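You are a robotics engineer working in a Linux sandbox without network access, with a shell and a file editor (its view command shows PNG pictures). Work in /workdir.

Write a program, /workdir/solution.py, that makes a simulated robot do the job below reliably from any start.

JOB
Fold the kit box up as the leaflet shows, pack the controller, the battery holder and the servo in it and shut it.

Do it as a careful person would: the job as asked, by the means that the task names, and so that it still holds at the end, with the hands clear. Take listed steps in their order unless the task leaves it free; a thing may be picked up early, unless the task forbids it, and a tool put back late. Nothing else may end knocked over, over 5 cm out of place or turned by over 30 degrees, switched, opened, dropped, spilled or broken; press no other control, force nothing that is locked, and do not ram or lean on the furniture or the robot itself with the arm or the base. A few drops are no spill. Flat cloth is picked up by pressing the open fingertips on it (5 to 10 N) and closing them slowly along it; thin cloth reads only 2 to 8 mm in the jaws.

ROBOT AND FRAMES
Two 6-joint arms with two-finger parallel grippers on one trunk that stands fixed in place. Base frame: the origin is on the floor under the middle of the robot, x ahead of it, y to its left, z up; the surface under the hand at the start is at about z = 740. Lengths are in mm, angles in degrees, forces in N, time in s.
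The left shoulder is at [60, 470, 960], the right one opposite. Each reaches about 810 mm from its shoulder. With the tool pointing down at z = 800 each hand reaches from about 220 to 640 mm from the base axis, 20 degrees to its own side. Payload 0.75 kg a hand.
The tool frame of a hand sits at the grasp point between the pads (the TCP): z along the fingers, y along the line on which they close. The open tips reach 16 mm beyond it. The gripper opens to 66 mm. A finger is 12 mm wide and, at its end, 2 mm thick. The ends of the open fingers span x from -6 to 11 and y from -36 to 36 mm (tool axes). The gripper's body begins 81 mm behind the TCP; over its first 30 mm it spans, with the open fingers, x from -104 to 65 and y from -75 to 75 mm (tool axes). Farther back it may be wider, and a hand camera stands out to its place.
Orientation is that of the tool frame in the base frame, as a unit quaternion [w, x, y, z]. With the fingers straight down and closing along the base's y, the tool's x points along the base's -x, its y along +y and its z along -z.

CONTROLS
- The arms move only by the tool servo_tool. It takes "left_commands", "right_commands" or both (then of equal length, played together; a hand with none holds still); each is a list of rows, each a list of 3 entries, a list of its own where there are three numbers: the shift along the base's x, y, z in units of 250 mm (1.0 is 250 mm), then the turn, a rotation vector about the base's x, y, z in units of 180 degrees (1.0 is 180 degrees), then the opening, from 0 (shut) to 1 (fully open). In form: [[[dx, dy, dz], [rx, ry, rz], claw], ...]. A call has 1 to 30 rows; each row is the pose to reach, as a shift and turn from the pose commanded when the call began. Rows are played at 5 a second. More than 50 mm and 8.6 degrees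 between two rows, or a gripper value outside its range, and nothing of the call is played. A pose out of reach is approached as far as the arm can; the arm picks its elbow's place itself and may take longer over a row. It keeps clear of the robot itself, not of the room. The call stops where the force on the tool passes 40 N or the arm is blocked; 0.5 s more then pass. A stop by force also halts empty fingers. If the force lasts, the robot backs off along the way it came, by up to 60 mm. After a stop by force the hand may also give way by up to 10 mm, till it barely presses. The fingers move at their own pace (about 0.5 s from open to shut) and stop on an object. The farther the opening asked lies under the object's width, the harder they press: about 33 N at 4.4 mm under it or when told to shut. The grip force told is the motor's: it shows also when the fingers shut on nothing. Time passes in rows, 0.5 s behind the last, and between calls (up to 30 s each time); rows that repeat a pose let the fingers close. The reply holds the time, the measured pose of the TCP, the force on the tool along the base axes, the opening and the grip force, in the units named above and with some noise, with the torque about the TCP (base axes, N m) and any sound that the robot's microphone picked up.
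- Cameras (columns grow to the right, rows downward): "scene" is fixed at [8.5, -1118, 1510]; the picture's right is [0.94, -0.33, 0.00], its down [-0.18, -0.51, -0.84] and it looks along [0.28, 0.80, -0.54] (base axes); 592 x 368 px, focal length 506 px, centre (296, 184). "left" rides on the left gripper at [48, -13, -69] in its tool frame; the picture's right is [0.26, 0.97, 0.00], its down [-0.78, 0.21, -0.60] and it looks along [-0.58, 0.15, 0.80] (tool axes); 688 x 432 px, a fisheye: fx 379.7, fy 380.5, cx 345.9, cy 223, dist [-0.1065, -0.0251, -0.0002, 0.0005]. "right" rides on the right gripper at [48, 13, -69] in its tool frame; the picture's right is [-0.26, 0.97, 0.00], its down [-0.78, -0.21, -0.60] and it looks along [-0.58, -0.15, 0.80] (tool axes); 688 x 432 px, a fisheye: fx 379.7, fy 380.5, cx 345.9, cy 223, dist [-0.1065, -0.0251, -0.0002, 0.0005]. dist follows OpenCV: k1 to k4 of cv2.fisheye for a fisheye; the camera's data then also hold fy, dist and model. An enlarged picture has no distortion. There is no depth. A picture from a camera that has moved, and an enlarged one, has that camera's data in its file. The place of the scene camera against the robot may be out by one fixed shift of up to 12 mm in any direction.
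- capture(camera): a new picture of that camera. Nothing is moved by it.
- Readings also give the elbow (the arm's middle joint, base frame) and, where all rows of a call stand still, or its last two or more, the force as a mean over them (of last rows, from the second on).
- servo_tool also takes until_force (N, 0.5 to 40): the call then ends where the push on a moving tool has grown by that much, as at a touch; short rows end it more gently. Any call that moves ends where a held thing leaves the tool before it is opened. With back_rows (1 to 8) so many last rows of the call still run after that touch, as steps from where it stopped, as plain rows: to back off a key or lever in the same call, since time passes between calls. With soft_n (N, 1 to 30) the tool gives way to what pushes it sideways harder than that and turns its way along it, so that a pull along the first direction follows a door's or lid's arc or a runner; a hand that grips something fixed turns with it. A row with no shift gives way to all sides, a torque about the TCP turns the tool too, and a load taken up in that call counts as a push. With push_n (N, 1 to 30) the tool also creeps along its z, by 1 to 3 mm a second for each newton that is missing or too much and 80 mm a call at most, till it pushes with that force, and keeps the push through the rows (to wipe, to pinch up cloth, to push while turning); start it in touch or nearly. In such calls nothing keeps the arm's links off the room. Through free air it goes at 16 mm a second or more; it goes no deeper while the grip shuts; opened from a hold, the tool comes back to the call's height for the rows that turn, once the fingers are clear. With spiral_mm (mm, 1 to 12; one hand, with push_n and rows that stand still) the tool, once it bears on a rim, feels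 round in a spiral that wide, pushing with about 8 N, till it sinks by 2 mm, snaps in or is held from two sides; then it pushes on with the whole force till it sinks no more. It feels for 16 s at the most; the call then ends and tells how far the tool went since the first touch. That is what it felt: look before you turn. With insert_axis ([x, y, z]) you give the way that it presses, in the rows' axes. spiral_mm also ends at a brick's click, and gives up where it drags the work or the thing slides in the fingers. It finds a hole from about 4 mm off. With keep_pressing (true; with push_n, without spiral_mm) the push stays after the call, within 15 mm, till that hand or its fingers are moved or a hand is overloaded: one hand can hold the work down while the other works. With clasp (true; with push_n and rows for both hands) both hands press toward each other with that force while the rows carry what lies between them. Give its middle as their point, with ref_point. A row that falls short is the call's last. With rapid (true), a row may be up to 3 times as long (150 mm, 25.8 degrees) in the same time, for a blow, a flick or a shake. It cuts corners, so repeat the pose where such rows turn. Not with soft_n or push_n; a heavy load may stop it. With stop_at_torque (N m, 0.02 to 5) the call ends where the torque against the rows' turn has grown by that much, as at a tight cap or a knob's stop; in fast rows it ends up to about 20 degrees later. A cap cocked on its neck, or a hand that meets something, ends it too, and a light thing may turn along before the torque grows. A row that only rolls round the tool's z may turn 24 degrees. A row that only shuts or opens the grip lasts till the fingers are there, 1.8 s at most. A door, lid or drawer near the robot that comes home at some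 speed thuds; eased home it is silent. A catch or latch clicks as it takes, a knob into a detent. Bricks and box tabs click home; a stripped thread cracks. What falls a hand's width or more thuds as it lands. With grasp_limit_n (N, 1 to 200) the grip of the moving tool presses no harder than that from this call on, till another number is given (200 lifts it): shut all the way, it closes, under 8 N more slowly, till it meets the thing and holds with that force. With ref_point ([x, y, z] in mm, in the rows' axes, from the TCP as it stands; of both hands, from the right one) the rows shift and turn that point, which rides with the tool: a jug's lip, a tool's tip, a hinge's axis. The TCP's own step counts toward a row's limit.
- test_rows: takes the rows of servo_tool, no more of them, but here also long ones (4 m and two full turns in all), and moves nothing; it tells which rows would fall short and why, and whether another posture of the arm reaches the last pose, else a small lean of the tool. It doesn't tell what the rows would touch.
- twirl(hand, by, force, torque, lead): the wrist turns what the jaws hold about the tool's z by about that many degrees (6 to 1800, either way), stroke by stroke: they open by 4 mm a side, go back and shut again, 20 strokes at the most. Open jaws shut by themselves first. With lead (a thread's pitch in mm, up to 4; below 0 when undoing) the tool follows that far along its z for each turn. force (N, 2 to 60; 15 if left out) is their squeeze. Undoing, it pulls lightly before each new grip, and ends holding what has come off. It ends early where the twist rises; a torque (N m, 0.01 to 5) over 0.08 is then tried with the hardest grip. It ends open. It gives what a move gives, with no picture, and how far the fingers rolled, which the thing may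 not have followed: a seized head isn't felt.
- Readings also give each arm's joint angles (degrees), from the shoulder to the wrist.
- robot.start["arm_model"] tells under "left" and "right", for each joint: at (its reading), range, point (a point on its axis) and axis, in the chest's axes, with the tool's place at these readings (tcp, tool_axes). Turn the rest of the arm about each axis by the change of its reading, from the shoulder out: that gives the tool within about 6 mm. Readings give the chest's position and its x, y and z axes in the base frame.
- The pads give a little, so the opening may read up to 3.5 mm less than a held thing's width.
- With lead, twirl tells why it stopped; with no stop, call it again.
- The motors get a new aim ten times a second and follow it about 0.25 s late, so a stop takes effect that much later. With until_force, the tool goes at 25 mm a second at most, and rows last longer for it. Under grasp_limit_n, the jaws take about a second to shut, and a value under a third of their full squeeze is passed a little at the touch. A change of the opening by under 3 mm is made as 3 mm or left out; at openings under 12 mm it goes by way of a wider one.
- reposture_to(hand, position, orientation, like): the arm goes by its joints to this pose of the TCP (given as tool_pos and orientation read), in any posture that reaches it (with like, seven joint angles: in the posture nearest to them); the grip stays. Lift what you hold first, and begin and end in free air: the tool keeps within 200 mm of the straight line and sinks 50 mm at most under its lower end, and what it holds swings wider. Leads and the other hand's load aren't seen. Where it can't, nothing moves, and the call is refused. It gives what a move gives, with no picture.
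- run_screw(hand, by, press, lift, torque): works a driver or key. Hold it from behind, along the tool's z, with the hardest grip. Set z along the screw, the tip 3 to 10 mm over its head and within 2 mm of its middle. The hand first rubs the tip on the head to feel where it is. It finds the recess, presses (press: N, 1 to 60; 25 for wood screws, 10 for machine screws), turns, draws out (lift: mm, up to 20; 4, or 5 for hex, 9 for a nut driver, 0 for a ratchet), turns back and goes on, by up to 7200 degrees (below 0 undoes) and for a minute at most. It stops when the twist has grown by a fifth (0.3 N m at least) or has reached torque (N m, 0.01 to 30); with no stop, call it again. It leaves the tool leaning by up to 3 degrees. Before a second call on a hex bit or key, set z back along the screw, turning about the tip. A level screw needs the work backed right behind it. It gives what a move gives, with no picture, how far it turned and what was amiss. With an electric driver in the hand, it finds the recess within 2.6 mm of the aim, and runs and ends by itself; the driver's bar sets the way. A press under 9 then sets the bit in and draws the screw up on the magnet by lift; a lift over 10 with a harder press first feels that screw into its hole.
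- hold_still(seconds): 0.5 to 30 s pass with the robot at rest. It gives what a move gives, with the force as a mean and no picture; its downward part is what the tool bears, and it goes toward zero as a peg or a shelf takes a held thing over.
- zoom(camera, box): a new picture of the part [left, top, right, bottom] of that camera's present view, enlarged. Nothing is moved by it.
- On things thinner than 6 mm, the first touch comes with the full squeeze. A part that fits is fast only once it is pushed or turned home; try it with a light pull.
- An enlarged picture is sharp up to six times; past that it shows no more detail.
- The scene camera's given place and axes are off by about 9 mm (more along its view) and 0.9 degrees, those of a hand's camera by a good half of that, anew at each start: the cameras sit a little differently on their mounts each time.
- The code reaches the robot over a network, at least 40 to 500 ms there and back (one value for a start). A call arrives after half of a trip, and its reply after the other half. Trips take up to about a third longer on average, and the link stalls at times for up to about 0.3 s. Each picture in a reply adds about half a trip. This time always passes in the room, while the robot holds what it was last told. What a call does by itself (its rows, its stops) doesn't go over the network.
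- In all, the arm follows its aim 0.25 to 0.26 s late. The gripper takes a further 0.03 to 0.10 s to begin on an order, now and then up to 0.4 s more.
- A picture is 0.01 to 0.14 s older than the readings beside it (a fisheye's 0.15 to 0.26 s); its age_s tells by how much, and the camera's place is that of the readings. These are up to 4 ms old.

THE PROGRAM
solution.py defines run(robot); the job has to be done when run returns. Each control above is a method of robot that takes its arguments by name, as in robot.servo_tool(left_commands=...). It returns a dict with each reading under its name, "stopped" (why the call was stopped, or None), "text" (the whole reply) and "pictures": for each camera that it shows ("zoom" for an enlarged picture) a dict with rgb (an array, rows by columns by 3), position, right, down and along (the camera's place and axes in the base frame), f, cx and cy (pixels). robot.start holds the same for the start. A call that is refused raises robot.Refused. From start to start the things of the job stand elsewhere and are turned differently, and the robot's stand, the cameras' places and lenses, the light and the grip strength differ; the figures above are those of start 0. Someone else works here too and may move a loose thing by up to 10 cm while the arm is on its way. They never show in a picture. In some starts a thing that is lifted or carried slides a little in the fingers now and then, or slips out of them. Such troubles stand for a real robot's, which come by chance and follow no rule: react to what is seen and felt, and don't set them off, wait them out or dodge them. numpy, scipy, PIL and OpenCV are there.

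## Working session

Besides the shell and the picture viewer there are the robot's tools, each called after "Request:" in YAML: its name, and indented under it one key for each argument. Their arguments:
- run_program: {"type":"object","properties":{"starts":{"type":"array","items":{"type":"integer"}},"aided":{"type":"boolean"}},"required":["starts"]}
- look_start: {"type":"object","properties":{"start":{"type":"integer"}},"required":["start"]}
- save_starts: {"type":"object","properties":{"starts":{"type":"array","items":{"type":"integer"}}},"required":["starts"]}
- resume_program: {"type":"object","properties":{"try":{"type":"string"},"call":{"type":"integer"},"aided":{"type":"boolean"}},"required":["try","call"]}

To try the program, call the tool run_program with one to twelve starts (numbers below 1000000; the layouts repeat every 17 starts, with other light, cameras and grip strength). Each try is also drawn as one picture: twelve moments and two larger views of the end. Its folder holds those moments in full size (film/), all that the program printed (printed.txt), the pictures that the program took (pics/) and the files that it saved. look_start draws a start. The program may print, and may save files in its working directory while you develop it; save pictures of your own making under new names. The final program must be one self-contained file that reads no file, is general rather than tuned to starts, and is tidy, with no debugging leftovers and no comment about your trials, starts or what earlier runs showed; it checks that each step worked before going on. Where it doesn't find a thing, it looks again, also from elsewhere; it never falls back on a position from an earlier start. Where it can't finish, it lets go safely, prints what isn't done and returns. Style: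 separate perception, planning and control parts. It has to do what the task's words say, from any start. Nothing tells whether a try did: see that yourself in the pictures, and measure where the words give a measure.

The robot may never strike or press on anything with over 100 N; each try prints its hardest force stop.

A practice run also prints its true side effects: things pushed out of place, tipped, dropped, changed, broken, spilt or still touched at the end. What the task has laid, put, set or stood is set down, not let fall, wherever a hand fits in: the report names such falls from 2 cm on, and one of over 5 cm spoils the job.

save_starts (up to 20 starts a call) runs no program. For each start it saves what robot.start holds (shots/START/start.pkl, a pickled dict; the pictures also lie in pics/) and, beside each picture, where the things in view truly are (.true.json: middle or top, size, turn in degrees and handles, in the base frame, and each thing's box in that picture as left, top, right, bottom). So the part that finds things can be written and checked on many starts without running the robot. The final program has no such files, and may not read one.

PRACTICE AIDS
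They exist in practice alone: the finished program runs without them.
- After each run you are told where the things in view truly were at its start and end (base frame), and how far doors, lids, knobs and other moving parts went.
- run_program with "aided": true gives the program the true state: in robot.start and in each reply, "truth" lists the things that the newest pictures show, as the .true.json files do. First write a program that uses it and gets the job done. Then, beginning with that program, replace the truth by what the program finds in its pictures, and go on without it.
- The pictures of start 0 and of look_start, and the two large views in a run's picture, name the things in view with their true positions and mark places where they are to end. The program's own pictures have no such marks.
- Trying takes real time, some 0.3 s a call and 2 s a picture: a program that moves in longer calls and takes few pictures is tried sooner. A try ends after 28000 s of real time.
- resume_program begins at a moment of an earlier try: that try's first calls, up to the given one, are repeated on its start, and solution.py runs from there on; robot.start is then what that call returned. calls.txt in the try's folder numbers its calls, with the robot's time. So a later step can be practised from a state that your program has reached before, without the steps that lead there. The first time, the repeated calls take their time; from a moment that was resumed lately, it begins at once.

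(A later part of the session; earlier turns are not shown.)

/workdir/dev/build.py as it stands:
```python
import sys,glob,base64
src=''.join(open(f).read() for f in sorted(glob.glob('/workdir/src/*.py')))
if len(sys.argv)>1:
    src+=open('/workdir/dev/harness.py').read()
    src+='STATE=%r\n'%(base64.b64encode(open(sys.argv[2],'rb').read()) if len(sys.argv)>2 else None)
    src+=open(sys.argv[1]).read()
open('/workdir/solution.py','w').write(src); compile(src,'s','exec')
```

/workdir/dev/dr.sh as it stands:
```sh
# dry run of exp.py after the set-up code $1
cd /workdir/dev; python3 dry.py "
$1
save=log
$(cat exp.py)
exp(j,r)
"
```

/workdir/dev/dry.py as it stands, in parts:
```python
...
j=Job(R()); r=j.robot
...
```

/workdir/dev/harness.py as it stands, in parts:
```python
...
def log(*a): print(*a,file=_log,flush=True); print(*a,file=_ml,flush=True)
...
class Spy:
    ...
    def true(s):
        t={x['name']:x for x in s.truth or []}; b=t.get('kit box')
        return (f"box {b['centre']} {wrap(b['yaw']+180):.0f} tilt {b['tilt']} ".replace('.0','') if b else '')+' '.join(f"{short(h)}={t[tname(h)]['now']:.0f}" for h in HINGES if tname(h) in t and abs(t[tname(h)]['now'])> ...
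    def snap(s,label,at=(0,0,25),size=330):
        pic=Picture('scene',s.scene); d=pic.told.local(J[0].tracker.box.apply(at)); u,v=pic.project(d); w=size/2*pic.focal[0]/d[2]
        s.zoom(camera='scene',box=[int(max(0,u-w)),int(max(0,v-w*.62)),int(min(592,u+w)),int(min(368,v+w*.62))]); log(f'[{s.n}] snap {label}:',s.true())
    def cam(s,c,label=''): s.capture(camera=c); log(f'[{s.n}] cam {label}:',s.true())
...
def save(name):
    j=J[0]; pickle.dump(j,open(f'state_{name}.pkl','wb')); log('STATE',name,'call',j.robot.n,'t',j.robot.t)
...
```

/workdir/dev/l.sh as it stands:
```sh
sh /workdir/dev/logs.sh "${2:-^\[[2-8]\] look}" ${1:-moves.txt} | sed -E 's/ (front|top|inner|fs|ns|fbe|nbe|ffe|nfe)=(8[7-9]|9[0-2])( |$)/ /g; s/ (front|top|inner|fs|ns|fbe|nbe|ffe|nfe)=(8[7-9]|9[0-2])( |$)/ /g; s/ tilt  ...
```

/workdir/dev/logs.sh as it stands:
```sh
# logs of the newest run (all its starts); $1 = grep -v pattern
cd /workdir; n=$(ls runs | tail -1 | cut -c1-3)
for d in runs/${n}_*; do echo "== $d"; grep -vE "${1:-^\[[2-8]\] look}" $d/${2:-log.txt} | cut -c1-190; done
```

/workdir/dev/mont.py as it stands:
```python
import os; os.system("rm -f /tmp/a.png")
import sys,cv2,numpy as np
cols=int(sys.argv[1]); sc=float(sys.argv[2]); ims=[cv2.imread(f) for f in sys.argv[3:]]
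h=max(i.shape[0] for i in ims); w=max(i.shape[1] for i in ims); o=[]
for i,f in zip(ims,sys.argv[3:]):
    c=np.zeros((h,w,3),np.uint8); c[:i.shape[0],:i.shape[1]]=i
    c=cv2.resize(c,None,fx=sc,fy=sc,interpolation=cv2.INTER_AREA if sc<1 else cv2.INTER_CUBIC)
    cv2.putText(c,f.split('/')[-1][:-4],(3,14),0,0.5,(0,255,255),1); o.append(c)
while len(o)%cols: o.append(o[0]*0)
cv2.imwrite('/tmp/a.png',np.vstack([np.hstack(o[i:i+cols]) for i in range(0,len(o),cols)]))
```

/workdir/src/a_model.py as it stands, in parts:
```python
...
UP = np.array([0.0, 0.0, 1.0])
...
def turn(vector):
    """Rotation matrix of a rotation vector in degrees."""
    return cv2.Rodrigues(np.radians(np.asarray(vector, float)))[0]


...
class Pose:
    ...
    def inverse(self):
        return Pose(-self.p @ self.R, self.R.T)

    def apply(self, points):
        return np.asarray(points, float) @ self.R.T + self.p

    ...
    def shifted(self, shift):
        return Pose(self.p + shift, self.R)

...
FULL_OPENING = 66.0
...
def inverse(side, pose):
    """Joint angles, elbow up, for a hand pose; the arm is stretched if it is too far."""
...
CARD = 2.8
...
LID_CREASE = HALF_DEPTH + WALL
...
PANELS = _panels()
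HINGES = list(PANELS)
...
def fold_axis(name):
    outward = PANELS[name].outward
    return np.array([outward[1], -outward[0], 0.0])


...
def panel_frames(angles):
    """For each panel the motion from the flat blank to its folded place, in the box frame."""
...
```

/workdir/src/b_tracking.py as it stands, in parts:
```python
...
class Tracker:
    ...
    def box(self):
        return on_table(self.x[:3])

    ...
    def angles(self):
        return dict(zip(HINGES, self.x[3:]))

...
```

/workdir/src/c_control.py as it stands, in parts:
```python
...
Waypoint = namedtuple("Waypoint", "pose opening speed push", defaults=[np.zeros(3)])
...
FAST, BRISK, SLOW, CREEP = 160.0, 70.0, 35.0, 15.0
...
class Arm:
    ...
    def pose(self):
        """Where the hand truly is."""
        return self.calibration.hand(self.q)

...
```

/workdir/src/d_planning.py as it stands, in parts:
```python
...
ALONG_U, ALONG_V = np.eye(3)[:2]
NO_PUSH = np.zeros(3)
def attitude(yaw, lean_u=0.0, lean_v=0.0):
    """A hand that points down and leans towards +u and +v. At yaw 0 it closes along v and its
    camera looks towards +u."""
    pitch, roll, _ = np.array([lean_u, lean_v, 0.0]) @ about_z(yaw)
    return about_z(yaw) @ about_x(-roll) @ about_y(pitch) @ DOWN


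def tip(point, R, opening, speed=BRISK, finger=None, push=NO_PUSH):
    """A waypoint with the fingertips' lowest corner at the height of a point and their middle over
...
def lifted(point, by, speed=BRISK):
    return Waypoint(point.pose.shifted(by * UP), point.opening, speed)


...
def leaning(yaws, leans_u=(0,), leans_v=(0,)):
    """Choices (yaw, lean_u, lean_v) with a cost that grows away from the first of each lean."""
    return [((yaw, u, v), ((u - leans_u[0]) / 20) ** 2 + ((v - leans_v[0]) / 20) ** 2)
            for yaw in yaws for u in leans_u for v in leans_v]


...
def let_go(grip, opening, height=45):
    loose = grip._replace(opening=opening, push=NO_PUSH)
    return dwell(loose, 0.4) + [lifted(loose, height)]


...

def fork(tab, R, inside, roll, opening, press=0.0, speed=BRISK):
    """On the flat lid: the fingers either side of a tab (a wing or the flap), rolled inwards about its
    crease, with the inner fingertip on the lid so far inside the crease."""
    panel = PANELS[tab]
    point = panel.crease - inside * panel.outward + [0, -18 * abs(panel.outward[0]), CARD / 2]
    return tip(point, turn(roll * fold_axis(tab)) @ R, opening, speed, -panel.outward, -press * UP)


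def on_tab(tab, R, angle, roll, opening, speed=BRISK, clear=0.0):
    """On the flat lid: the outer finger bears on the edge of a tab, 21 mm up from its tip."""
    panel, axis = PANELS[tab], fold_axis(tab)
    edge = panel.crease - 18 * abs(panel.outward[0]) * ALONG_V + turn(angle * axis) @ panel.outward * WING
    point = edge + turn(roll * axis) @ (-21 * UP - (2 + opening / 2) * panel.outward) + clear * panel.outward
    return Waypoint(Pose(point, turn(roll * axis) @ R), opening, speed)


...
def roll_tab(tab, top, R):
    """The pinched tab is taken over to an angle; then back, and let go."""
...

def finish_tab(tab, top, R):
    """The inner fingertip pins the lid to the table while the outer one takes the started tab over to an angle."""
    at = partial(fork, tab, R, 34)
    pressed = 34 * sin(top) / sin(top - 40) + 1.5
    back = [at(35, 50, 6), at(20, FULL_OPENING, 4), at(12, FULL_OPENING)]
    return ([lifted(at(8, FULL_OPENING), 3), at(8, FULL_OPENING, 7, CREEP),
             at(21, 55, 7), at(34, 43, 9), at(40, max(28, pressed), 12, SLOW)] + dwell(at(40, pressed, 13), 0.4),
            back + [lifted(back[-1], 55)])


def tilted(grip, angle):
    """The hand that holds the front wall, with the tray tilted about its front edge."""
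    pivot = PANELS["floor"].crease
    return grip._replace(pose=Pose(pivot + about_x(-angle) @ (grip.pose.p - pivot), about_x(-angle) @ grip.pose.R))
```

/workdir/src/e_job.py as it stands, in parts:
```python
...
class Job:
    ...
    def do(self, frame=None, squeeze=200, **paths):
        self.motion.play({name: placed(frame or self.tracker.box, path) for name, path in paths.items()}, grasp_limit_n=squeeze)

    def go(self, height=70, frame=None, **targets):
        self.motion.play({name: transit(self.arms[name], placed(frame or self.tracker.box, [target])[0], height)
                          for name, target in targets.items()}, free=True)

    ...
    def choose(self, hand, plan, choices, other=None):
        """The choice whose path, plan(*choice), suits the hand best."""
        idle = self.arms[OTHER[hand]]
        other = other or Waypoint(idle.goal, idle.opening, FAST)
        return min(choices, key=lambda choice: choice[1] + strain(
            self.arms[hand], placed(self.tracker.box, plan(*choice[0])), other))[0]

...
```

Request:
resume_program:
  try: "058_start14"
  call: 122
  aided: true

```text
start 14: the program ran to its end; ended at 366 s after 30 calls; force stops 0; side effects: kit box front is still touched; kit box inner is still touched; picture: runs/060_start14/film.png
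truly, at the start (base frame, mm): kit box middle [388.0, -5.0, 741.0], turned 162.0 degrees; controller middle [630.0, 164.0, 750.0], turned 20.0 degrees; kit box inside top [388.0, -7.0, 743.0], turned 162.0 degrees; battery holder middle [434.0, 233.0, 750.0], turned -120.0 degrees; servo middle [321.0, 323.0, 750.0], turned 115.0 degrees; kit box back wall middle [354.0, -112.0, 741.0], turned to -0.0 degrees (shut 90.0, open 0.0); kit box right side middle [277.0, 31.0, 741.0], turned to 0.0 degrees (shut 90.0, open 0.0); kit box right back ear middle [243.0, -76.0, 741.0], turned to 0.0 degrees (shut 90.0, open 0.0); kit box front wall middle [422.0, 102.0, 741.0], turned to -0.0 degrees (shut 90.0, open 0.0); kit box left side middle [500.0, -41.0, 741.0], turned to 0.0 degrees (shut 90.0, open 0.0); kit box left back ear middle [466.0, -147.0, 741.0], turned to 0.0 degrees (shut 90.0, open 0.0); kit box right front ear middle [311.0, 138.0, 741.0], turned to -0.0 degrees (shut 90.0, open 0.0); kit box wall top middle [431.0, 130.0, 741.0], turned to -0.0 degrees (shut 90.0, open 0.0); kit box lid middle [321.0, -214.0, 741.0], turned to 0.0 degrees (shut 90.0, open 0.0); kit box inner wall middle [440.0, 157.0, 741.0], turned to -0.0 degrees (shut 90.0, open 0.0); kit box left front ear middle [534.0, 67.0, 741.0], turned to -0.0 degrees (shut 90.0, open 0.0)
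truly, at the end (base frame, mm): kit box middle [379.0, -32.0, 743.0], turned 172.0 degrees; controller middle [382.0, -72.0, 754.0], turned -8.0 degrees; kit box inside top [379.0, -33.0, 745.0], turned 172.0 degrees; battery holder middle [349.0, 1.0, 755.0], turned 172.0 degrees; servo middle [417.0, -10.0, 755.0], turned 81.0 degrees; kit box wall top middle [391.0, 50.0, 796.0], turned to 92.5 degrees (shut 90.0, open 0.0); kit box front wall middle [392.0, 54.0, 771.0], turned to 89.5 degrees (shut 90.0, open 0.0); kit box inner wall middle [391.0, 47.0, 770.0], turned to 88.0 degrees (shut 90.0, open 0.0); kit box left front ear middle [453.0, 41.0, 770.0], turned to 89.6 degrees (shut 90.0, open 0.0); kit box right front ear middle [330.0, 59.0, 770.0], turned to 89.6 degrees (shut 90.0, open 0.0); kit box lid flap middle [335.0, -332.0, 762.0], turned to 82.1 degrees (shut 90.0, open 0.0); kit box left side middle [470.0, -45.0, 769.0], turned to 89.8 degrees (shut 90.0, open 0.0); kit box right side middle [289.0, -19.0, 769.0], turned to 90.1 degrees (shut 90.0, open 0.0); kit box lid middle [347.0, -249.0, 742.0], turned to -1.9 degrees (shut 90.0, open 0.0); kit box left lid wing middle [436.0, -265.0, 762.0], turned to 82.0 degrees (shut 90.0, open 0.0); kit box right lid wing middle [256.0, -239.0, 762.0], turned to 75.6 degrees (shut 90.0, open 0.0)
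truly, parts that move: kit box back wall turns from 90 (shut) to 0 (open) degrees: -0 at the start, -0 to 2.5 on the way, 2.5 at the end; kit box right side turns from 90 (shut) to 0 (open) degrees: 0 at the start, 0 to 90.2 on the way, 90.1 at the end; kit box right back ear turns from 90 (shut) to 0 (open) degrees: 0 at the start, 0 to 89.6 on the way, 89.6 at the end; kit box front wall turns from 90 (shut) to 0 (open) degrees: -0 at the start, -0 to 89.8 on the way, 89.5 at the end; kit box left side turns from 90 (shut) to 0 (open) degrees: 0 at the start, 0 to 89.8 on the way, 89.8 at the end; kit box left back ear turns from 90 (shut) to 0 (open) degrees: 0 at the start, 0 to 90.4 on the way, 90.4 at the end; kit box right front ear turns from 90 (shut) to 0 (open) degrees: -0 at the start, -0 to 89.6 on the way, 89.6 at the end; kit box wall top turns from 90 (shut) to 0 (open) degrees: -0 at the start, -0 to 94.5 on the way, 92.5 at the end
```

```bash
cd /workdir && sh dev/l.sh log.txt | tail -6
```

```text
[145] cam : box [401, 65] -5 top=93 inner=86 back=2 lid=-2 flap=82 nbe=90 nw=76
[147] look l ok 128 0.92 [398.9  69.   -4.5] T401,65,-5 top=90/93 inner=90/86 nw=70?/76
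[('controller', [406.0, 25.0, 753.0], -5.0), ('battery holder', [370.0, 96.0, 753.0], 175.0), ('servo', [438.0, 89.0, 753.0], 84.0)]
STATE packed call 147 t 355.3
[152] look r ok 323 0.89 [376.4 -30.4  -7.9] T379,-32,-8 top=89/92 nw=77/76
STATE ready call 152 t 365.5
```

```bash
cd /workdir && cat >> src/d_planning.py <<'E'


def behind_lid(back, lid, opening, floor=0.0, clear=0.0, speed=2 * BRISK, push=NO_PUSH):
    """The rear fingertip on the outside of the lid, near the flap, with the hinges at these angles."""
    frame = panel_frames({**dict.fromkeys(HINGES, 0), "floor": floor, "back": back, "lid": lid})["lid"]
    return tip(frame.apply([0, -LID_CREASE - 135, -clear]), attitude(0, -8, -35), opening, speed, -ALONG_V, push)


def shoehorn():
    """Shut fingers slant over the front wall into the box, so that the flap slides in along them."""
    down = tip((0, 72, 48), attitude(0, 0, 42), 0, SLOW, push=-5 * UP)
    return [lifted(down, 15), lifted(down, 2, SLOW), down]
E
cat > dev/exp.py <<'E'
def exp(j,r):
    L=j.arms['left']; g=Waypoint(j.tracker.box.inverse()@L.goal,0,BRISK); g=lifted(g,-3)
    j.do(left=[tilted(g,15)]); log(r.true())
    u=behind_lid(-6,-3,66,15,12); out=u._replace(pose=u.pose.shifted([0,-45,0]))
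    j.go(130,right=out); j.do(right=[u]); r.snap('under',(0,-200,60),500)
    j.do(left=[g],right=[behind_lid(b,0,66) for b in (15,25,37,50,62,75,88)]+[behind_lid(89,10,66)]); r.snap('up',(0,-50,100),600)
    S=shoehorn()
    j.do(left=let_go(g,30,40)); j.go(0,left=S[0]); j.do(left=S); save('horn')
    for lid,o in ((35,66),(45,30),(55,0),(65,0)):
        j.do(right=[behind_lid(89,lid,o,speed=BRISK)]); r.snap('lid',(0,0,70),400)
    save('wings')
E
sh dev/dr.sh "at((376,-30,-8),**TRAY,fw=82,nw=76,flap=82); j.go(left=hold_front(attitude(0,-10,0))[-1])"; python3 dev/build.py dev/exp.py runs/060_start14/state_ready.pkl
```

```text
4s <module>:2 | l 510 HANDS 3
5s exp:6 | l 496 HANDS 8
9s exp:8 | r 533
10s exp:8 | r 255
13s exp:9 | l 507 | r 420
15s exp:11 | l 509
17s exp:11 | l 504
19s exp:11 | l 451
21s exp:13 | r 456
22s exp:13 | r 454 HANDS 45
23s exp:13 | r 450
24s exp:13 | r 455 q5=24
```

Request:
resume_program:
  try: "060_start14"
  call: 152
  aided: true

```text
start 14: the program ran to its end; ended at 386 s after 16 calls; force stops 1, the hardest at 40 N; side effects: kit box lid is still touched; kit box roll is still touched; kit servo does not stay where it was left; kit controller does not stay where it was left; kit box does not stay where it was left; kit battery does not stay where it was left; picture: runs/061_start14/film.png
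truly, at the start (base frame, mm): kit box middle [388.0, -5.0, 741.0], turned 162.0 degrees; controller middle [630.0, 164.0, 750.0], turned 20.0 degrees; kit box inside top [388.0, -7.0, 743.0], turned 162.0 degrees; battery holder middle [434.0, 233.0, 750.0], turned -120.0 degrees; servo middle [321.0, 323.0, 750.0], turned 115.0 degrees; kit box back wall middle [354.0, -112.0, 741.0], turned to -0.0 degrees (shut 90.0, open 0.0); kit box right side middle [277.0, 31.0, 741.0], turned to 0.0 degrees (shut 90.0, open 0.0); kit box right back ear middle [243.0, -76.0, 741.0], turned to 0.0 degrees (shut 90.0, open 0.0); kit box front wall middle [422.0, 102.0, 741.0], turned to -0.0 degrees (shut 90.0, open 0.0); kit box left side middle [500.0, -41.0, 741.0], turned to 0.0 degrees (shut 90.0, open 0.0); kit box left back ear middle [466.0, -147.0, 741.0], turned to 0.0 degrees (shut 90.0, open 0.0); kit box right front ear middle [311.0, 138.0, 741.0], turned to -0.0 degrees (shut 90.0, open 0.0); kit box wall top middle [431.0, 130.0, 741.0], turned to -0.0 degrees (shut 90.0, open 0.0); kit box lid middle [321.0, -214.0, 741.0], turned to 0.0 degrees (shut 90.0, open 0.0); kit box inner wall middle [440.0, 157.0, 741.0], turned to -0.0 degrees (shut 90.0, open 0.0); kit box left front ear middle [534.0, 67.0, 741.0], turned to -0.0 degrees (shut 90.0, open 0.0)
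truly, at the end (base frame, mm): kit box middle [381.0, -31.0, 752.0], turned 172.0 degrees; kit box inside top [381.0, -33.0, 753.0], turned 172.0 degrees; battery holder middle [351.0, 3.0, 760.0], turned 172.0 degrees; kit box wall top middle [393.0, 57.0, 792.0], turned to 90.7 degrees (shut 90.0, open 0.0); kit box inner wall middle [392.0, 50.0, 768.0], turned to 88.5 degrees (shut 90.0, open 0.0); kit box front wall middle [393.0, 57.0, 767.0], turned to 89.4 degrees (shut 90.0, open 0.0); kit box lid flap middle [389.0, 26.0, 908.0], turned to 82.6 degrees (shut 90.0, open 0.0); kit box lid middle [378.0, -50.0, 867.0], turned to 40.3 degrees (shut 90.0, open 0.0); kit box left side middle [472.0, -41.0, 777.0], turned to 89.2 degrees (shut 90.0, open 0.0); kit box left lid wing middle [470.0, -47.0, 855.0], turned to 79.5 degrees (shut 90.0, open 0.0); kit box right side middle [290.0, -15.0, 777.0], turned to 89.2 degrees (shut 90.0, open 0.0); kit box right lid wing middle [289.0, -22.0, 855.0], turned to 73.8 degrees (shut 90.0, open 0.0); kit box back wall middle [370.0, -113.0, 787.0], turned to 90.8 degrees (shut 90.0, open 0.0); kit box left back ear middle [434.0, -115.0, 786.0], turned to 97.5 degrees (shut 90.0, open 0.0); kit box right back ear middle [308.0, -98.0, 787.0], turned to 97.4 degrees (shut 90.0, open 0.0); leaflet middle [700.0, -183.0, 873.0], turned -81.0 degrees
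truly, parts that move: kit box back wall turns from 90 (shut) to 0 (open) degrees: -0 at the start, -0 to 90.8 on the way, 90.8 at the end; kit box right side turns from 90 (shut) to 0 (open) degrees: 0 at the start, 0 to 90.2 on the way, 89.2 at the end; kit box right back ear turns from 90 (shut) to 0 (open) degrees: 0 at the start, 0 to 97.4 on the way, 97.4 at the end; kit box front wall turns from 90 (shut) to 0 (open) degrees: -0 at the start, -0 to 90 on the way, 89.4 at the end; kit box left side turns from 90 (shut) to 0 (open) degrees: 0 at the start, 0 to 89.8 on the way, 89.2 at the end; kit box left back ear turns from 90 (shut) to 0 (open) degrees: 0 at the start, 0 to 97.5 on the way, 97.5 at the end; kit box right front ear turns from 90 (shut) to 0 (open) degrees: -0 at the start, -0 to 89.7 on the way, 89.6 at the end; kit box wall top turns from 90 (shut) to 0 (open) degrees: -0 at the start, -0 to 94.5 on the way, 90.7 at the end
```

```bash
cd /workdir && sh dev/l.sh; python3 dev/mont.py 3 0.7 $(ls runs/061_start14/c*.jpg | tail -6)
```

```text
== runs/061_start14
  153 t367 l  [ 2 91 28] e [-1.2 -0.   1.1] F [ 12 -13  -4] w8.6 32N
box [378, -31, 760] -9 tilt 13 lid=-2 flap=82 fw=82 nw=76
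  154 t370 r~ [  -1 -286   77] e [-0.5 -1.   0.7] F [4 0 7] w65.8 0N
  155 t371 r  [  -1 -240   76] e [-1.1 -0.5  0.4] F [-10  -7   5] w65.8 0N
[156] snap under: box [378, -31, 761] -9 tilt 13 lid=-2 flap=82 fw=82 nw=76
  157 t375 l  [ 4 86 28] e [0.2 1.7 0.8] F [-12  14   1] w8.5 32N
  157 t375 r  [ -1 -43 205] e [-0.5 -2.5 -1.6] F [ -8 -13  -4] w65.8 0N
[158] snap up: box [380, -33] -8 top=93 lid=10 flap=82 fw=82 nw=76
  159 t377 l  [ 3 84 65] e [-0.9  0.1 -1.7] F [-3  3 -8] w30.5 0N
  160 t379 l~ [ 0 72 63] e [-0.3 -0.1 -1.4] F [14 -9 -8] w0.0 23N
  161 t381 l  [ 0 73 49] e [ 0.3  1.3 -0.3] F [-6  2 11] w0.0 23N
STATE horn call 161 t 380.6
  162 t382 r  [  0  12 185] e [-0.4 -2.3 -1. ] F [ -7 -15  -1] w65.9 0N
[163] snap lid: box [380, -33, 742] -8 lid=33 flap=82 fw=82 nw=76
  164 t383 r  [  0  19 172] e [ 0.3  1.9 11.1] F [ 1 -3 15] w30.1 0N
[165] snap lid: box [380, -33, 742] -8 lid=40 flap=82 fw=82 nw=75
  166 t385 r  [  4  31 179] e [ 3.6 10.  44.5] F [-3 -7 31] w0.0 23N
[167] snap lid: box [380, -32, 748] -8 tilt 4 lid=41 flap=83 fw=80 nw=74
  !! 168 stopped in row 2 (right hand): the force on the tool passed its limit at 40 N (the readings are from after the []
  168 t386 r  [  4  39 183] e [0. 0. 0.] F [ 5 11  3] w0.5 1N
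do:1215 _p:1398 play:901 carry_on:916 Stopped('stopped in row 2 (right hand): the force on the tool passed its limit at 40 N (the readings are from after the stop); the commanded pose is now
```

View /tmp/a.png

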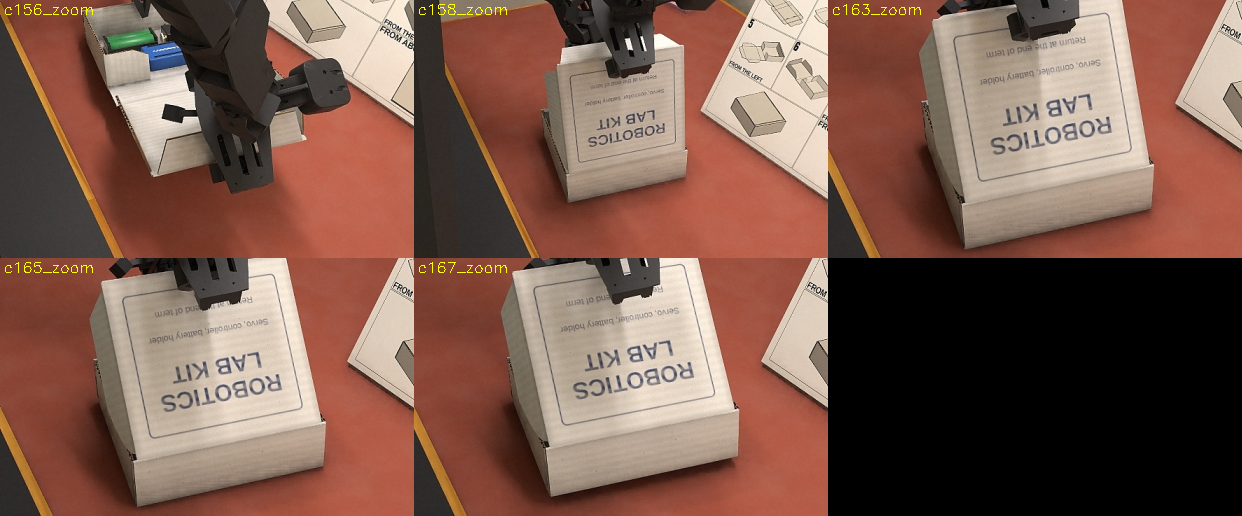

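```bash
cd /workdir
python3 - <<'E'
s=open('dev/exp.py').read()
s=s.replace("    j.do(left=[tilted(g,15)])","""    j.do(left=[g._replace(push=-10*UP)])
    for tab in ('near wing','far wing'):
        c=j.choose('right',lambda *l:finish_tab(tab,156,attitude(*l))[0],leaning((90,),(0,),(10,20))); a,b=finish_tab(tab,156,attitude(*c))
        j.go(70,right=lifted(a[0],50)); j.do(right=a); r.hold_still(seconds=4); r.snap('over',(0,-240,40)); j.do(right=b); log(r.true())
    save('finished')
    j.do(left=[tilted(g,15)],right=[lifted(b[-1],90)])""")
s=s.replace("; r.snap('under',(0,-200,60),500)","").replace("; r.snap('up',(0,-50,100),600)","").replace("((35,66),(45,30),(55,0),(65,0))","((35,66),(45,30),(55,0),(65,0),(72,0),(78,0))").replace("r.snap('lid',(0,0,70),400)","r.cam('left')")
open('dev/exp.py','w').write(s)
E
python3 dev/build.py dev/exp.py runs/060_start14/state_ready.pkl
```

```text
(no output)
```

Request:
resume_program:
  try: "060_start14"
  call: 152
  aided: true

```text
start 14: the program ran to its end; ended at 379 s after 6 calls; force stops 1, the hardest at 49 N; side effects: kit box front is still touched; kit box inner is still touched; kit box right dust is still touched; picture: runs/062_start14/film.png
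truly, at the start (base frame, mm): kit box middle [388.0, -5.0, 741.0], turned 162.0 degrees; controller middle [630.0, 164.0, 750.0], turned 20.0 degrees; kit box inside top [388.0, -7.0, 743.0], turned 162.0 degrees; battery holder middle [434.0, 233.0, 750.0], turned -120.0 degrees; servo middle [321.0, 323.0, 750.0], turned 115.0 degrees; kit box back wall middle [354.0, -112.0, 741.0], turned to -0.0 degrees (shut 90.0, open 0.0); kit box right side middle [277.0, 31.0, 741.0], turned to 0.0 degrees (shut 90.0, open 0.0); kit box right back ear middle [243.0, -76.0, 741.0], turned to 0.0 degrees (shut 90.0, open 0.0); kit box front wall middle [422.0, 102.0, 741.0], turned to -0.0 degrees (shut 90.0, open 0.0); kit box left side middle [500.0, -41.0, 741.0], turned to 0.0 degrees (shut 90.0, open 0.0); kit box left back ear middle [466.0, -147.0, 741.0], turned to 0.0 degrees (shut 90.0, open 0.0); kit box right front ear middle [311.0, 138.0, 741.0], turned to -0.0 degrees (shut 90.0, open 0.0); kit box wall top middle [431.0, 130.0, 741.0], turned to -0.0 degrees (shut 90.0, open 0.0); kit box lid middle [321.0, -214.0, 741.0], turned to 0.0 degrees (shut 90.0, open 0.0); kit box inner wall middle [440.0, 157.0, 741.0], turned to -0.0 degrees (shut 90.0, open 0.0); kit box left front ear middle [534.0, 67.0, 741.0], turned to -0.0 degrees (shut 90.0, open 0.0)
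truly, at the end (base frame, mm): kit box middle [379.0, -32.0, 741.0], turned 172.0 degrees; controller middle [382.0, -72.0, 753.0], turned -8.0 degrees; kit box inside top [379.0, -34.0, 743.0], turned 172.0 degrees; battery holder middle [349.0, 1.0, 753.0], turned 172.0 degrees; servo middle [417.0, -10.0, 753.0], turned 81.0 degrees; kit box wall top middle [390.0, 50.0, 792.0], turned to 92.6 degrees (shut 90.0, open 0.0); kit box front wall middle [391.0, 54.0, 767.0], turned to 90.0 degrees (shut 90.0, open 0.0); kit box inner wall middle [390.0, 47.0, 767.0], turned to 88.0 degrees (shut 90.0, open 0.0); kit box right lid wing middle [261.0, -240.0, 761.0], turned to 89.8 degrees (shut 90.0, open 0.0); kit box right front ear middle [329.0, 59.0, 767.0], turned to 89.6 degrees (shut 90.0, open 0.0); kit box lid middle [348.0, -249.0, 741.0], turned to 0.0 degrees (shut 90.0, open 0.0); kit box lid flap middle [336.0, -332.0, 762.0], turned to 82.1 degrees (shut 90.0, open 0.0); kit box left side middle [469.0, -45.0, 767.0], turned to 89.8 degrees (shut 90.0, open 0.0); kit box right side middle [288.0, -19.0, 767.0], turned to 90.1 degrees (shut 90.0, open 0.0); kit box back wall middle [363.0, -143.0, 741.0], turned to -0.0 degrees (shut 90.0, open 0.0); kit box right back ear middle [305.0, -106.0, 767.0], turned to 89.6 degrees (shut 90.0, open 0.0)
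truly, parts that move: kit box back wall turns from 90 (shut) to 0 (open) degrees: -0 at the start, -0.1 to -0 on the way, -0 at the end; kit box right side turns from 90 (shut) to 0 (open) degrees: 0 at the start, 0 to 90.1 on the way, 90.1 at the end; kit box right back ear turns from 90 (shut) to 0 (open) degrees: 0 at the start, 0 to 89.6 on the way, 89.6 at the end; kit box front wall turns from 90 (shut) to 0 (open) degrees: -0 at the start, -0 to 90.2 on the way, 90 at the end; kit box left side turns from 90 (shut) to 0 (open) degrees: 0 at the start, 0 to 89.8 on the way, 89.8 at the end; kit box left back ear turns from 90 (shut) to 0 (open) degrees: 0 at the start, 0 to 0 on the way, 0 at the end; kit box right front ear turns from 90 (shut) to 0 (open) degrees: -0 at the start, -0 to 89.7 on the way, 89.6 at the end; kit box wall top turns from 90 (shut) to 0 (open) degrees: -0 at the start, -0 to 92.6 on the way, 92.6 at the end
```

```bash
cd /workdir && sh dev/l.sh; python3 dev/mont.py 3 0.6 $(ls runs/062_start14/c*.jpg | tail -6)
```

```text
== runs/062_start14
  153 t367 l  [ 2 86 27] e [-1.3  1.8  0.4] F [ 9 -8 20] w8.4 32N
  154 t369 r~ [ -90 -238   62] e [-4.2 -0.6  0.5] F [ 0 -3  6] w65.8 0N
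  155 t374 r  [ -66 -236    9] e [-6.8  1.3 -1.5] F [-23 -12  28] w14.6 0N
[157] snap over: box [379, -32] -8 top=93 flap=82 nfe=90 nw=142
  !! 158 stopped in row 2 (right hand): the force on the tool passed its limit at 49 N (the readings are from after the []
  158 t379 r  [ -77 -235   20] e [0. 0. 0.] F [-20 -12  18] w48.0 0N
do:1215 _p:1398 play:901 carry_on:916 Stopped('stopped in row 2 (right hand): the force on the tool passed its limit at 49 N (the readings are from after the stop); the commanded pose is now
```

View /tmp/a.png

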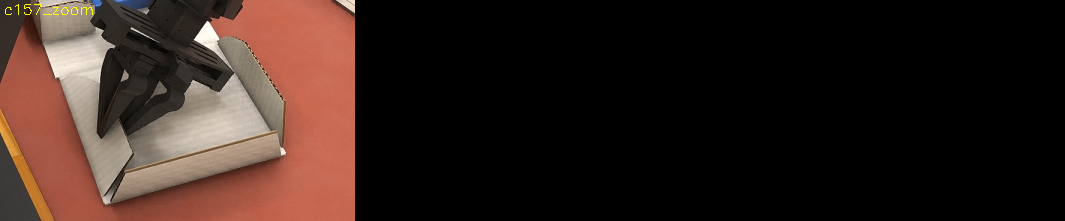

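```bash
cd /workdir && python3 - <<'E'
p='src/d_planning.py'; s=open(p).read()
i=s.index('def fork('); k=s.index('def on_tab'); s=s[:i]+s[k:]
i=s.index('def finish_tab'); k=s.index('def tilted')
s=s[:i]+'''def crease_wing(wing, R):
    """With the lid on the table and a wing pinched and rolled over: the jaws open and the outer fingertip
    presses the wing flat. Then the hand lets it come up."""
    panel, axis = PANELS[wing], fold_axis(wing)

    def at(angle, radius, roll, opening, force, speed=BRISK):
        point = panel.crease - 18 * ALONG_V + turn(angle * axis) @ (radius * panel.outward - CARD / 2 * UP)
        return tip(point, turn(roll * axis) @ R, opening, speed, panel.outward, -force * UP)

    back = [at(150, 27, -8, 55, 1), at(120, 27, -8, 55, 0), at(75, 27, -8, FULL_OPENING, 0)]
    return ([at(132, 22, 35, 20, 2, SLOW), at(136, 23, 10, 35, 5), at(150, 26, -8, 50, 8), at(174, 28, -8, 50, 13, SLOW)],
            back + [lifted(back[-1], 55)])


'''+s[k:]
open(p,'w').write(s)
s=open('dev/exp.py').read()
i=s.index("        c=j.choose"); k=s.index("    save('finished')")
s=s[:i]+'''        R=attitude(90,0,10); a,b=crease_wing(tab,R); o=on_tab(tab,R,80,-5,40,clear=18); c=on_tab(tab,R,82,-3,0,SLOW)
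        j.go(70,right=lifted(o,50)); j.do(right=[o,c,c]+roll_tab(tab,130,R)[0]); log(r.true()); j.do(right=a); r.snap('over',(0,-240,40)); j.do(right=b); r.cam('right')
'''+s[k:]
open('dev/exp.py','w').write(s)
E
python3 dev/build.py dev/exp.py runs/060_start14/state_ready.pkl
```

```text
(no output)
```

Request:
resume_program:
  try: "060_start14"
  call: 152
  aided: true

```text
start 14: the program ran to its end; ended at 416 s after 32 calls; force stops 0; side effects: kit box lid is still touched; kit box flap is still touched; kit box roll is still touched; picture: runs/063_start14/film.png
truly, at the start (base frame, mm): kit box middle [388.0, -5.0, 741.0], turned 162.0 degrees; controller middle [630.0, 164.0, 750.0], turned 20.0 degrees; kit box inside top [388.0, -7.0, 743.0], turned 162.0 degrees; battery holder middle [434.0, 233.0, 750.0], turned -120.0 degrees; servo middle [321.0, 323.0, 750.0], turned 115.0 degrees; kit box back wall middle [354.0, -112.0, 741.0], turned to -0.0 degrees (shut 90.0, open 0.0); kit box right side middle [277.0, 31.0, 741.0], turned to 0.0 degrees (shut 90.0, open 0.0); kit box right back ear middle [243.0, -76.0, 741.0], turned to 0.0 degrees (shut 90.0, open 0.0); kit box front wall middle [422.0, 102.0, 741.0], turned to -0.0 degrees (shut 90.0, open 0.0); kit box left side middle [500.0, -41.0, 741.0], turned to 0.0 degrees (shut 90.0, open 0.0); kit box left back ear middle [466.0, -147.0, 741.0], turned to 0.0 degrees (shut 90.0, open 0.0); kit box right front ear middle [311.0, 138.0, 741.0], turned to -0.0 degrees (shut 90.0, open 0.0); kit box wall top middle [431.0, 130.0, 741.0], turned to -0.0 degrees (shut 90.0, open 0.0); kit box lid middle [321.0, -214.0, 741.0], turned to 0.0 degrees (shut 90.0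, open 0.0); kit box inner wall middle [440.0, 157.0, 741.0], turned to -0.0 degrees (shut 90.0, open 0.0); kit box left front ear middle [534.0, 67.0, 741.0], turned to -0.0 degrees (shut 90.0, open 0.0)
truly, at the end (base frame, mm): kit box middle [380.0, -32.0, 741.0], turned 172.0 degrees; controller middle [383.0, -73.0, 753.0], turned -8.0 degrees; battery holder middle [350.0, 0.0, 753.0], turned 172.0 degrees; servo middle [418.0, -10.0, 753.0], turned 82.0 degrees; kit box wall top middle [392.0, 50.0, 792.0], turned to 91.9 degrees (shut 90.0, open 0.0); kit box lid flap middle [390.0, 37.0, 813.0], turned to 109.0 degrees (shut 90.0, open 0.0); kit box inner wall middle [391.0, 47.0, 767.0], turned to 87.3 degrees (shut 90.0, open 0.0); kit box front wall middle [392.0, 54.0, 767.0], turned to 89.5 degrees (shut 90.0, open 0.0); kit box lid middle [379.0, -39.0, 813.0], turned to 74.9 degrees (shut 90.0, open 0.0); kit box right front ear middle [330.0, 59.0, 767.0], turned to 89.6 degrees (shut 90.0, open 0.0); kit box right lid wing middle [294.0, -19.0, 795.0], turned to 89.8 degrees (shut 90.0, open 0.0); kit box left lid wing middle [466.0, -43.0, 795.0], turned to 91.3 degrees (shut 90.0, open 0.0); kit box right side middle [290.0, -20.0, 767.0], turned to 90.1 degrees (shut 90.0, open 0.0); kit box back wall middle [368.0, -118.0, 767.0], turned to 90.5 degrees (shut 90.0, open 0.0); kit box right back ear middle [306.0, -106.0, 767.0], turned to 90.1 degrees (shut 90.0, open 0.0); kit box left back ear middle [431.0, -123.0, 767.0], turned to 90.4 degrees (shut 90.0, open 0.0)
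truly, parts that move: kit box back wall turns from 90 (shut) to 0 (open) degrees: -0 at the start, -0 to 90.5 on the way, 90.5 at the end; kit box right side turns from 90 (shut) to 0 (open) degrees: 0 at the start, 0 to 90.1 on the way, 90.1 at the end; kit box right back ear turns from 90 (shut) to 0 (open) degrees: 0 at the start, 0 to 90.1 on the way, 90.1 at the end; kit box front wall turns from 90 (shut) to 0 (open) degrees: -0 at the start, -0 to 90.3 on the way, 89.5 at the end; kit box left side turns from 90 (shut) to 0 (open) degrees: 0 at the start, 0 to 89.8 on the way, 89.7 at the end; kit box left back ear turns from 90 (shut) to 0 (open) degrees: 0 at the start, 0 to 90.4 on the way, 90.4 at the end; kit box right front ear turns from 90 (shut) to 0 (open) degrees: -0 at the start, -0 to 89.8 on the way, 89.6 at the end; kit box wall top turns from 90 (shut) to 0 (open) degrees: -0 at the start, -0 to 92.7 on the way, 91.9 at the end
```

```bash
cd /workdir && sh dev/l.sh; python3 dev/mont.py 3 0.6 $(ls runs/063_start14/c*.jpg | tail -6)
```

```text
== runs/063_start14
  153 t367 l  [ 2 86 27] e [-1.3  2.   0.4] F [ 7 -6 18] w8.4 32N
  154 t368 r~ [ -89 -236   75] e [-0.5  1.1  1.2] F [ -5 -11   0] w39.7 0N
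  155 t372 r  [ -72 -236   17] e [ 0.9  0.7 -0.4] F [-10  -7   6] w1.9 32N
box [379, -32] -8 top=93 flap=82 nfe=90 nw=134
  156 t377 r  [ -43 -237    9] e [-8.4  0.2 -1.8] F [-18  -6  28] w48.5 4N
[157] snap over: box [379, -32] -8 top=93 flap=82 nfe=90 nw=172
  158 t379 r  [ -62 -236   87] e [ 0.3  1.2 -0.7] F [ -1  -2 -11] w65.8 0N
[159] cam : box [379, -32] -8 top=93 flap=82 nbe=90 nw=90
  160 t381 r~ [  87 -236   73] e [-1.3  1.4 -0.9] F [-14 -11   0] w39.8 0N
  161 t385 r  [  70 -236   21] e [-3.2  1.2  3.8] F [-9  0 18] w1.9 32N
box [380, -32] -8 top=93 flap=82 fw=135 nw=90
  162 t390 r  [  39 -239   10] e [ 5.1 -2.2 -0.7] F [13  5 22] w47.3 0N
[163] snap over: box [379, -32] -8 top=93 flap=82 fw=172 nw=90
  164 t392 r  [  63 -237   87] e [ 0.2  0.3 -1.3] F [-3 -2 -9] w66.0 0N
[165] cam : box [379, -32] -8 top=93 flap=82 fw=92 
STATE finished call 165 t 391.9
  166 t394 l  [ 3 92 27] e [-0.6  1.3  0.7] F [ 11 -12  -5] w8.6 32N
  166 t394 r  [  62 -237  178] e [-0.7  0.1 -0.3] F [ -2  -2 -10] w66.0 0N
box [380, -30, 760] -8 tilt 12 flap=82 fw=92 
  167 t397 r~ [   0 -287   76] e [ 0.5 -2.  -0.1] F [3 0 6] w66.0 0N
  168 t398 r  [  -1 -241   74] e [-0.8 -1.7 -1.5] F [-9 -7  5] w66.0 0N
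  169 t402 l  [ 3 86 28] e [-0.2  1.8  0.8] F [-12  15   2] w8.4 32N
  169 t402 r  [  0 -42 206] e [ 0.1 -1.2 -0.4] F [-10 -14  -4] w66.0 0N
  170 t404 l  [ 3 84 65] e [-0.2 -0.  -1.9] F [ 1  0 -9] w30.4 0N
  171 t406 l~ [ 0 73 64] e [ 0.4  0.8 -0.9] F [15 -9 -7] w0.0 23N
  172 t407 l  [-1 73 49] e [-0.7  0.7 -0.3] F [ 4 -2 10] w0.0 23N
STATE horn call 172 t 407.4
  173 t409 r  [  0  11 187] e [-0.1 -2.7  0.8] F [ -8 -15   1] w66.0 0N
[174] cam : box [380, -32] -8 lid=32 flap=82 fw=92 nw=90
  175 t410 r  [ -1  18 164] e [-0.7  0.1  3.3] F [4 3 7] w30.4 0N
[176] cam : box [380, -32] -8 lid=42 flap=82 fw=92 nw=90
  177 t412 r  [ -1  21 138] e [-0.5  0.1  3.4] F [3 3 7] w0.0 23N
[178] cam : box [380, -32] -8 lid=52 flap=83 fw=91 nw=90
  179 t413 r  [ -1  32 117] e [-1.2 -1.2  2.7] F [ -7 -16   6] w0.0 23N
[180] cam : box [380, -32, 742] -8 lid=62 flap=83 fw=91 nw=90
  181 t414 r  [ -1  39 104] e [-0.8 -0.3  4.8] F [ -8 -15   6] w0.0 23N
[182] cam : box [380, -32] -8 lid=69 flap=99 fw=91 nw=90
  183 t415 r  [ 0 44 91] e [-0.5  0.6  4.7] F [ -8 -15   8] w0.0 23N
[184] cam : box [380, -32] -8 lid=75 flap=109 fw=91 nw=90
STATE wings call 184 t 415.4
```

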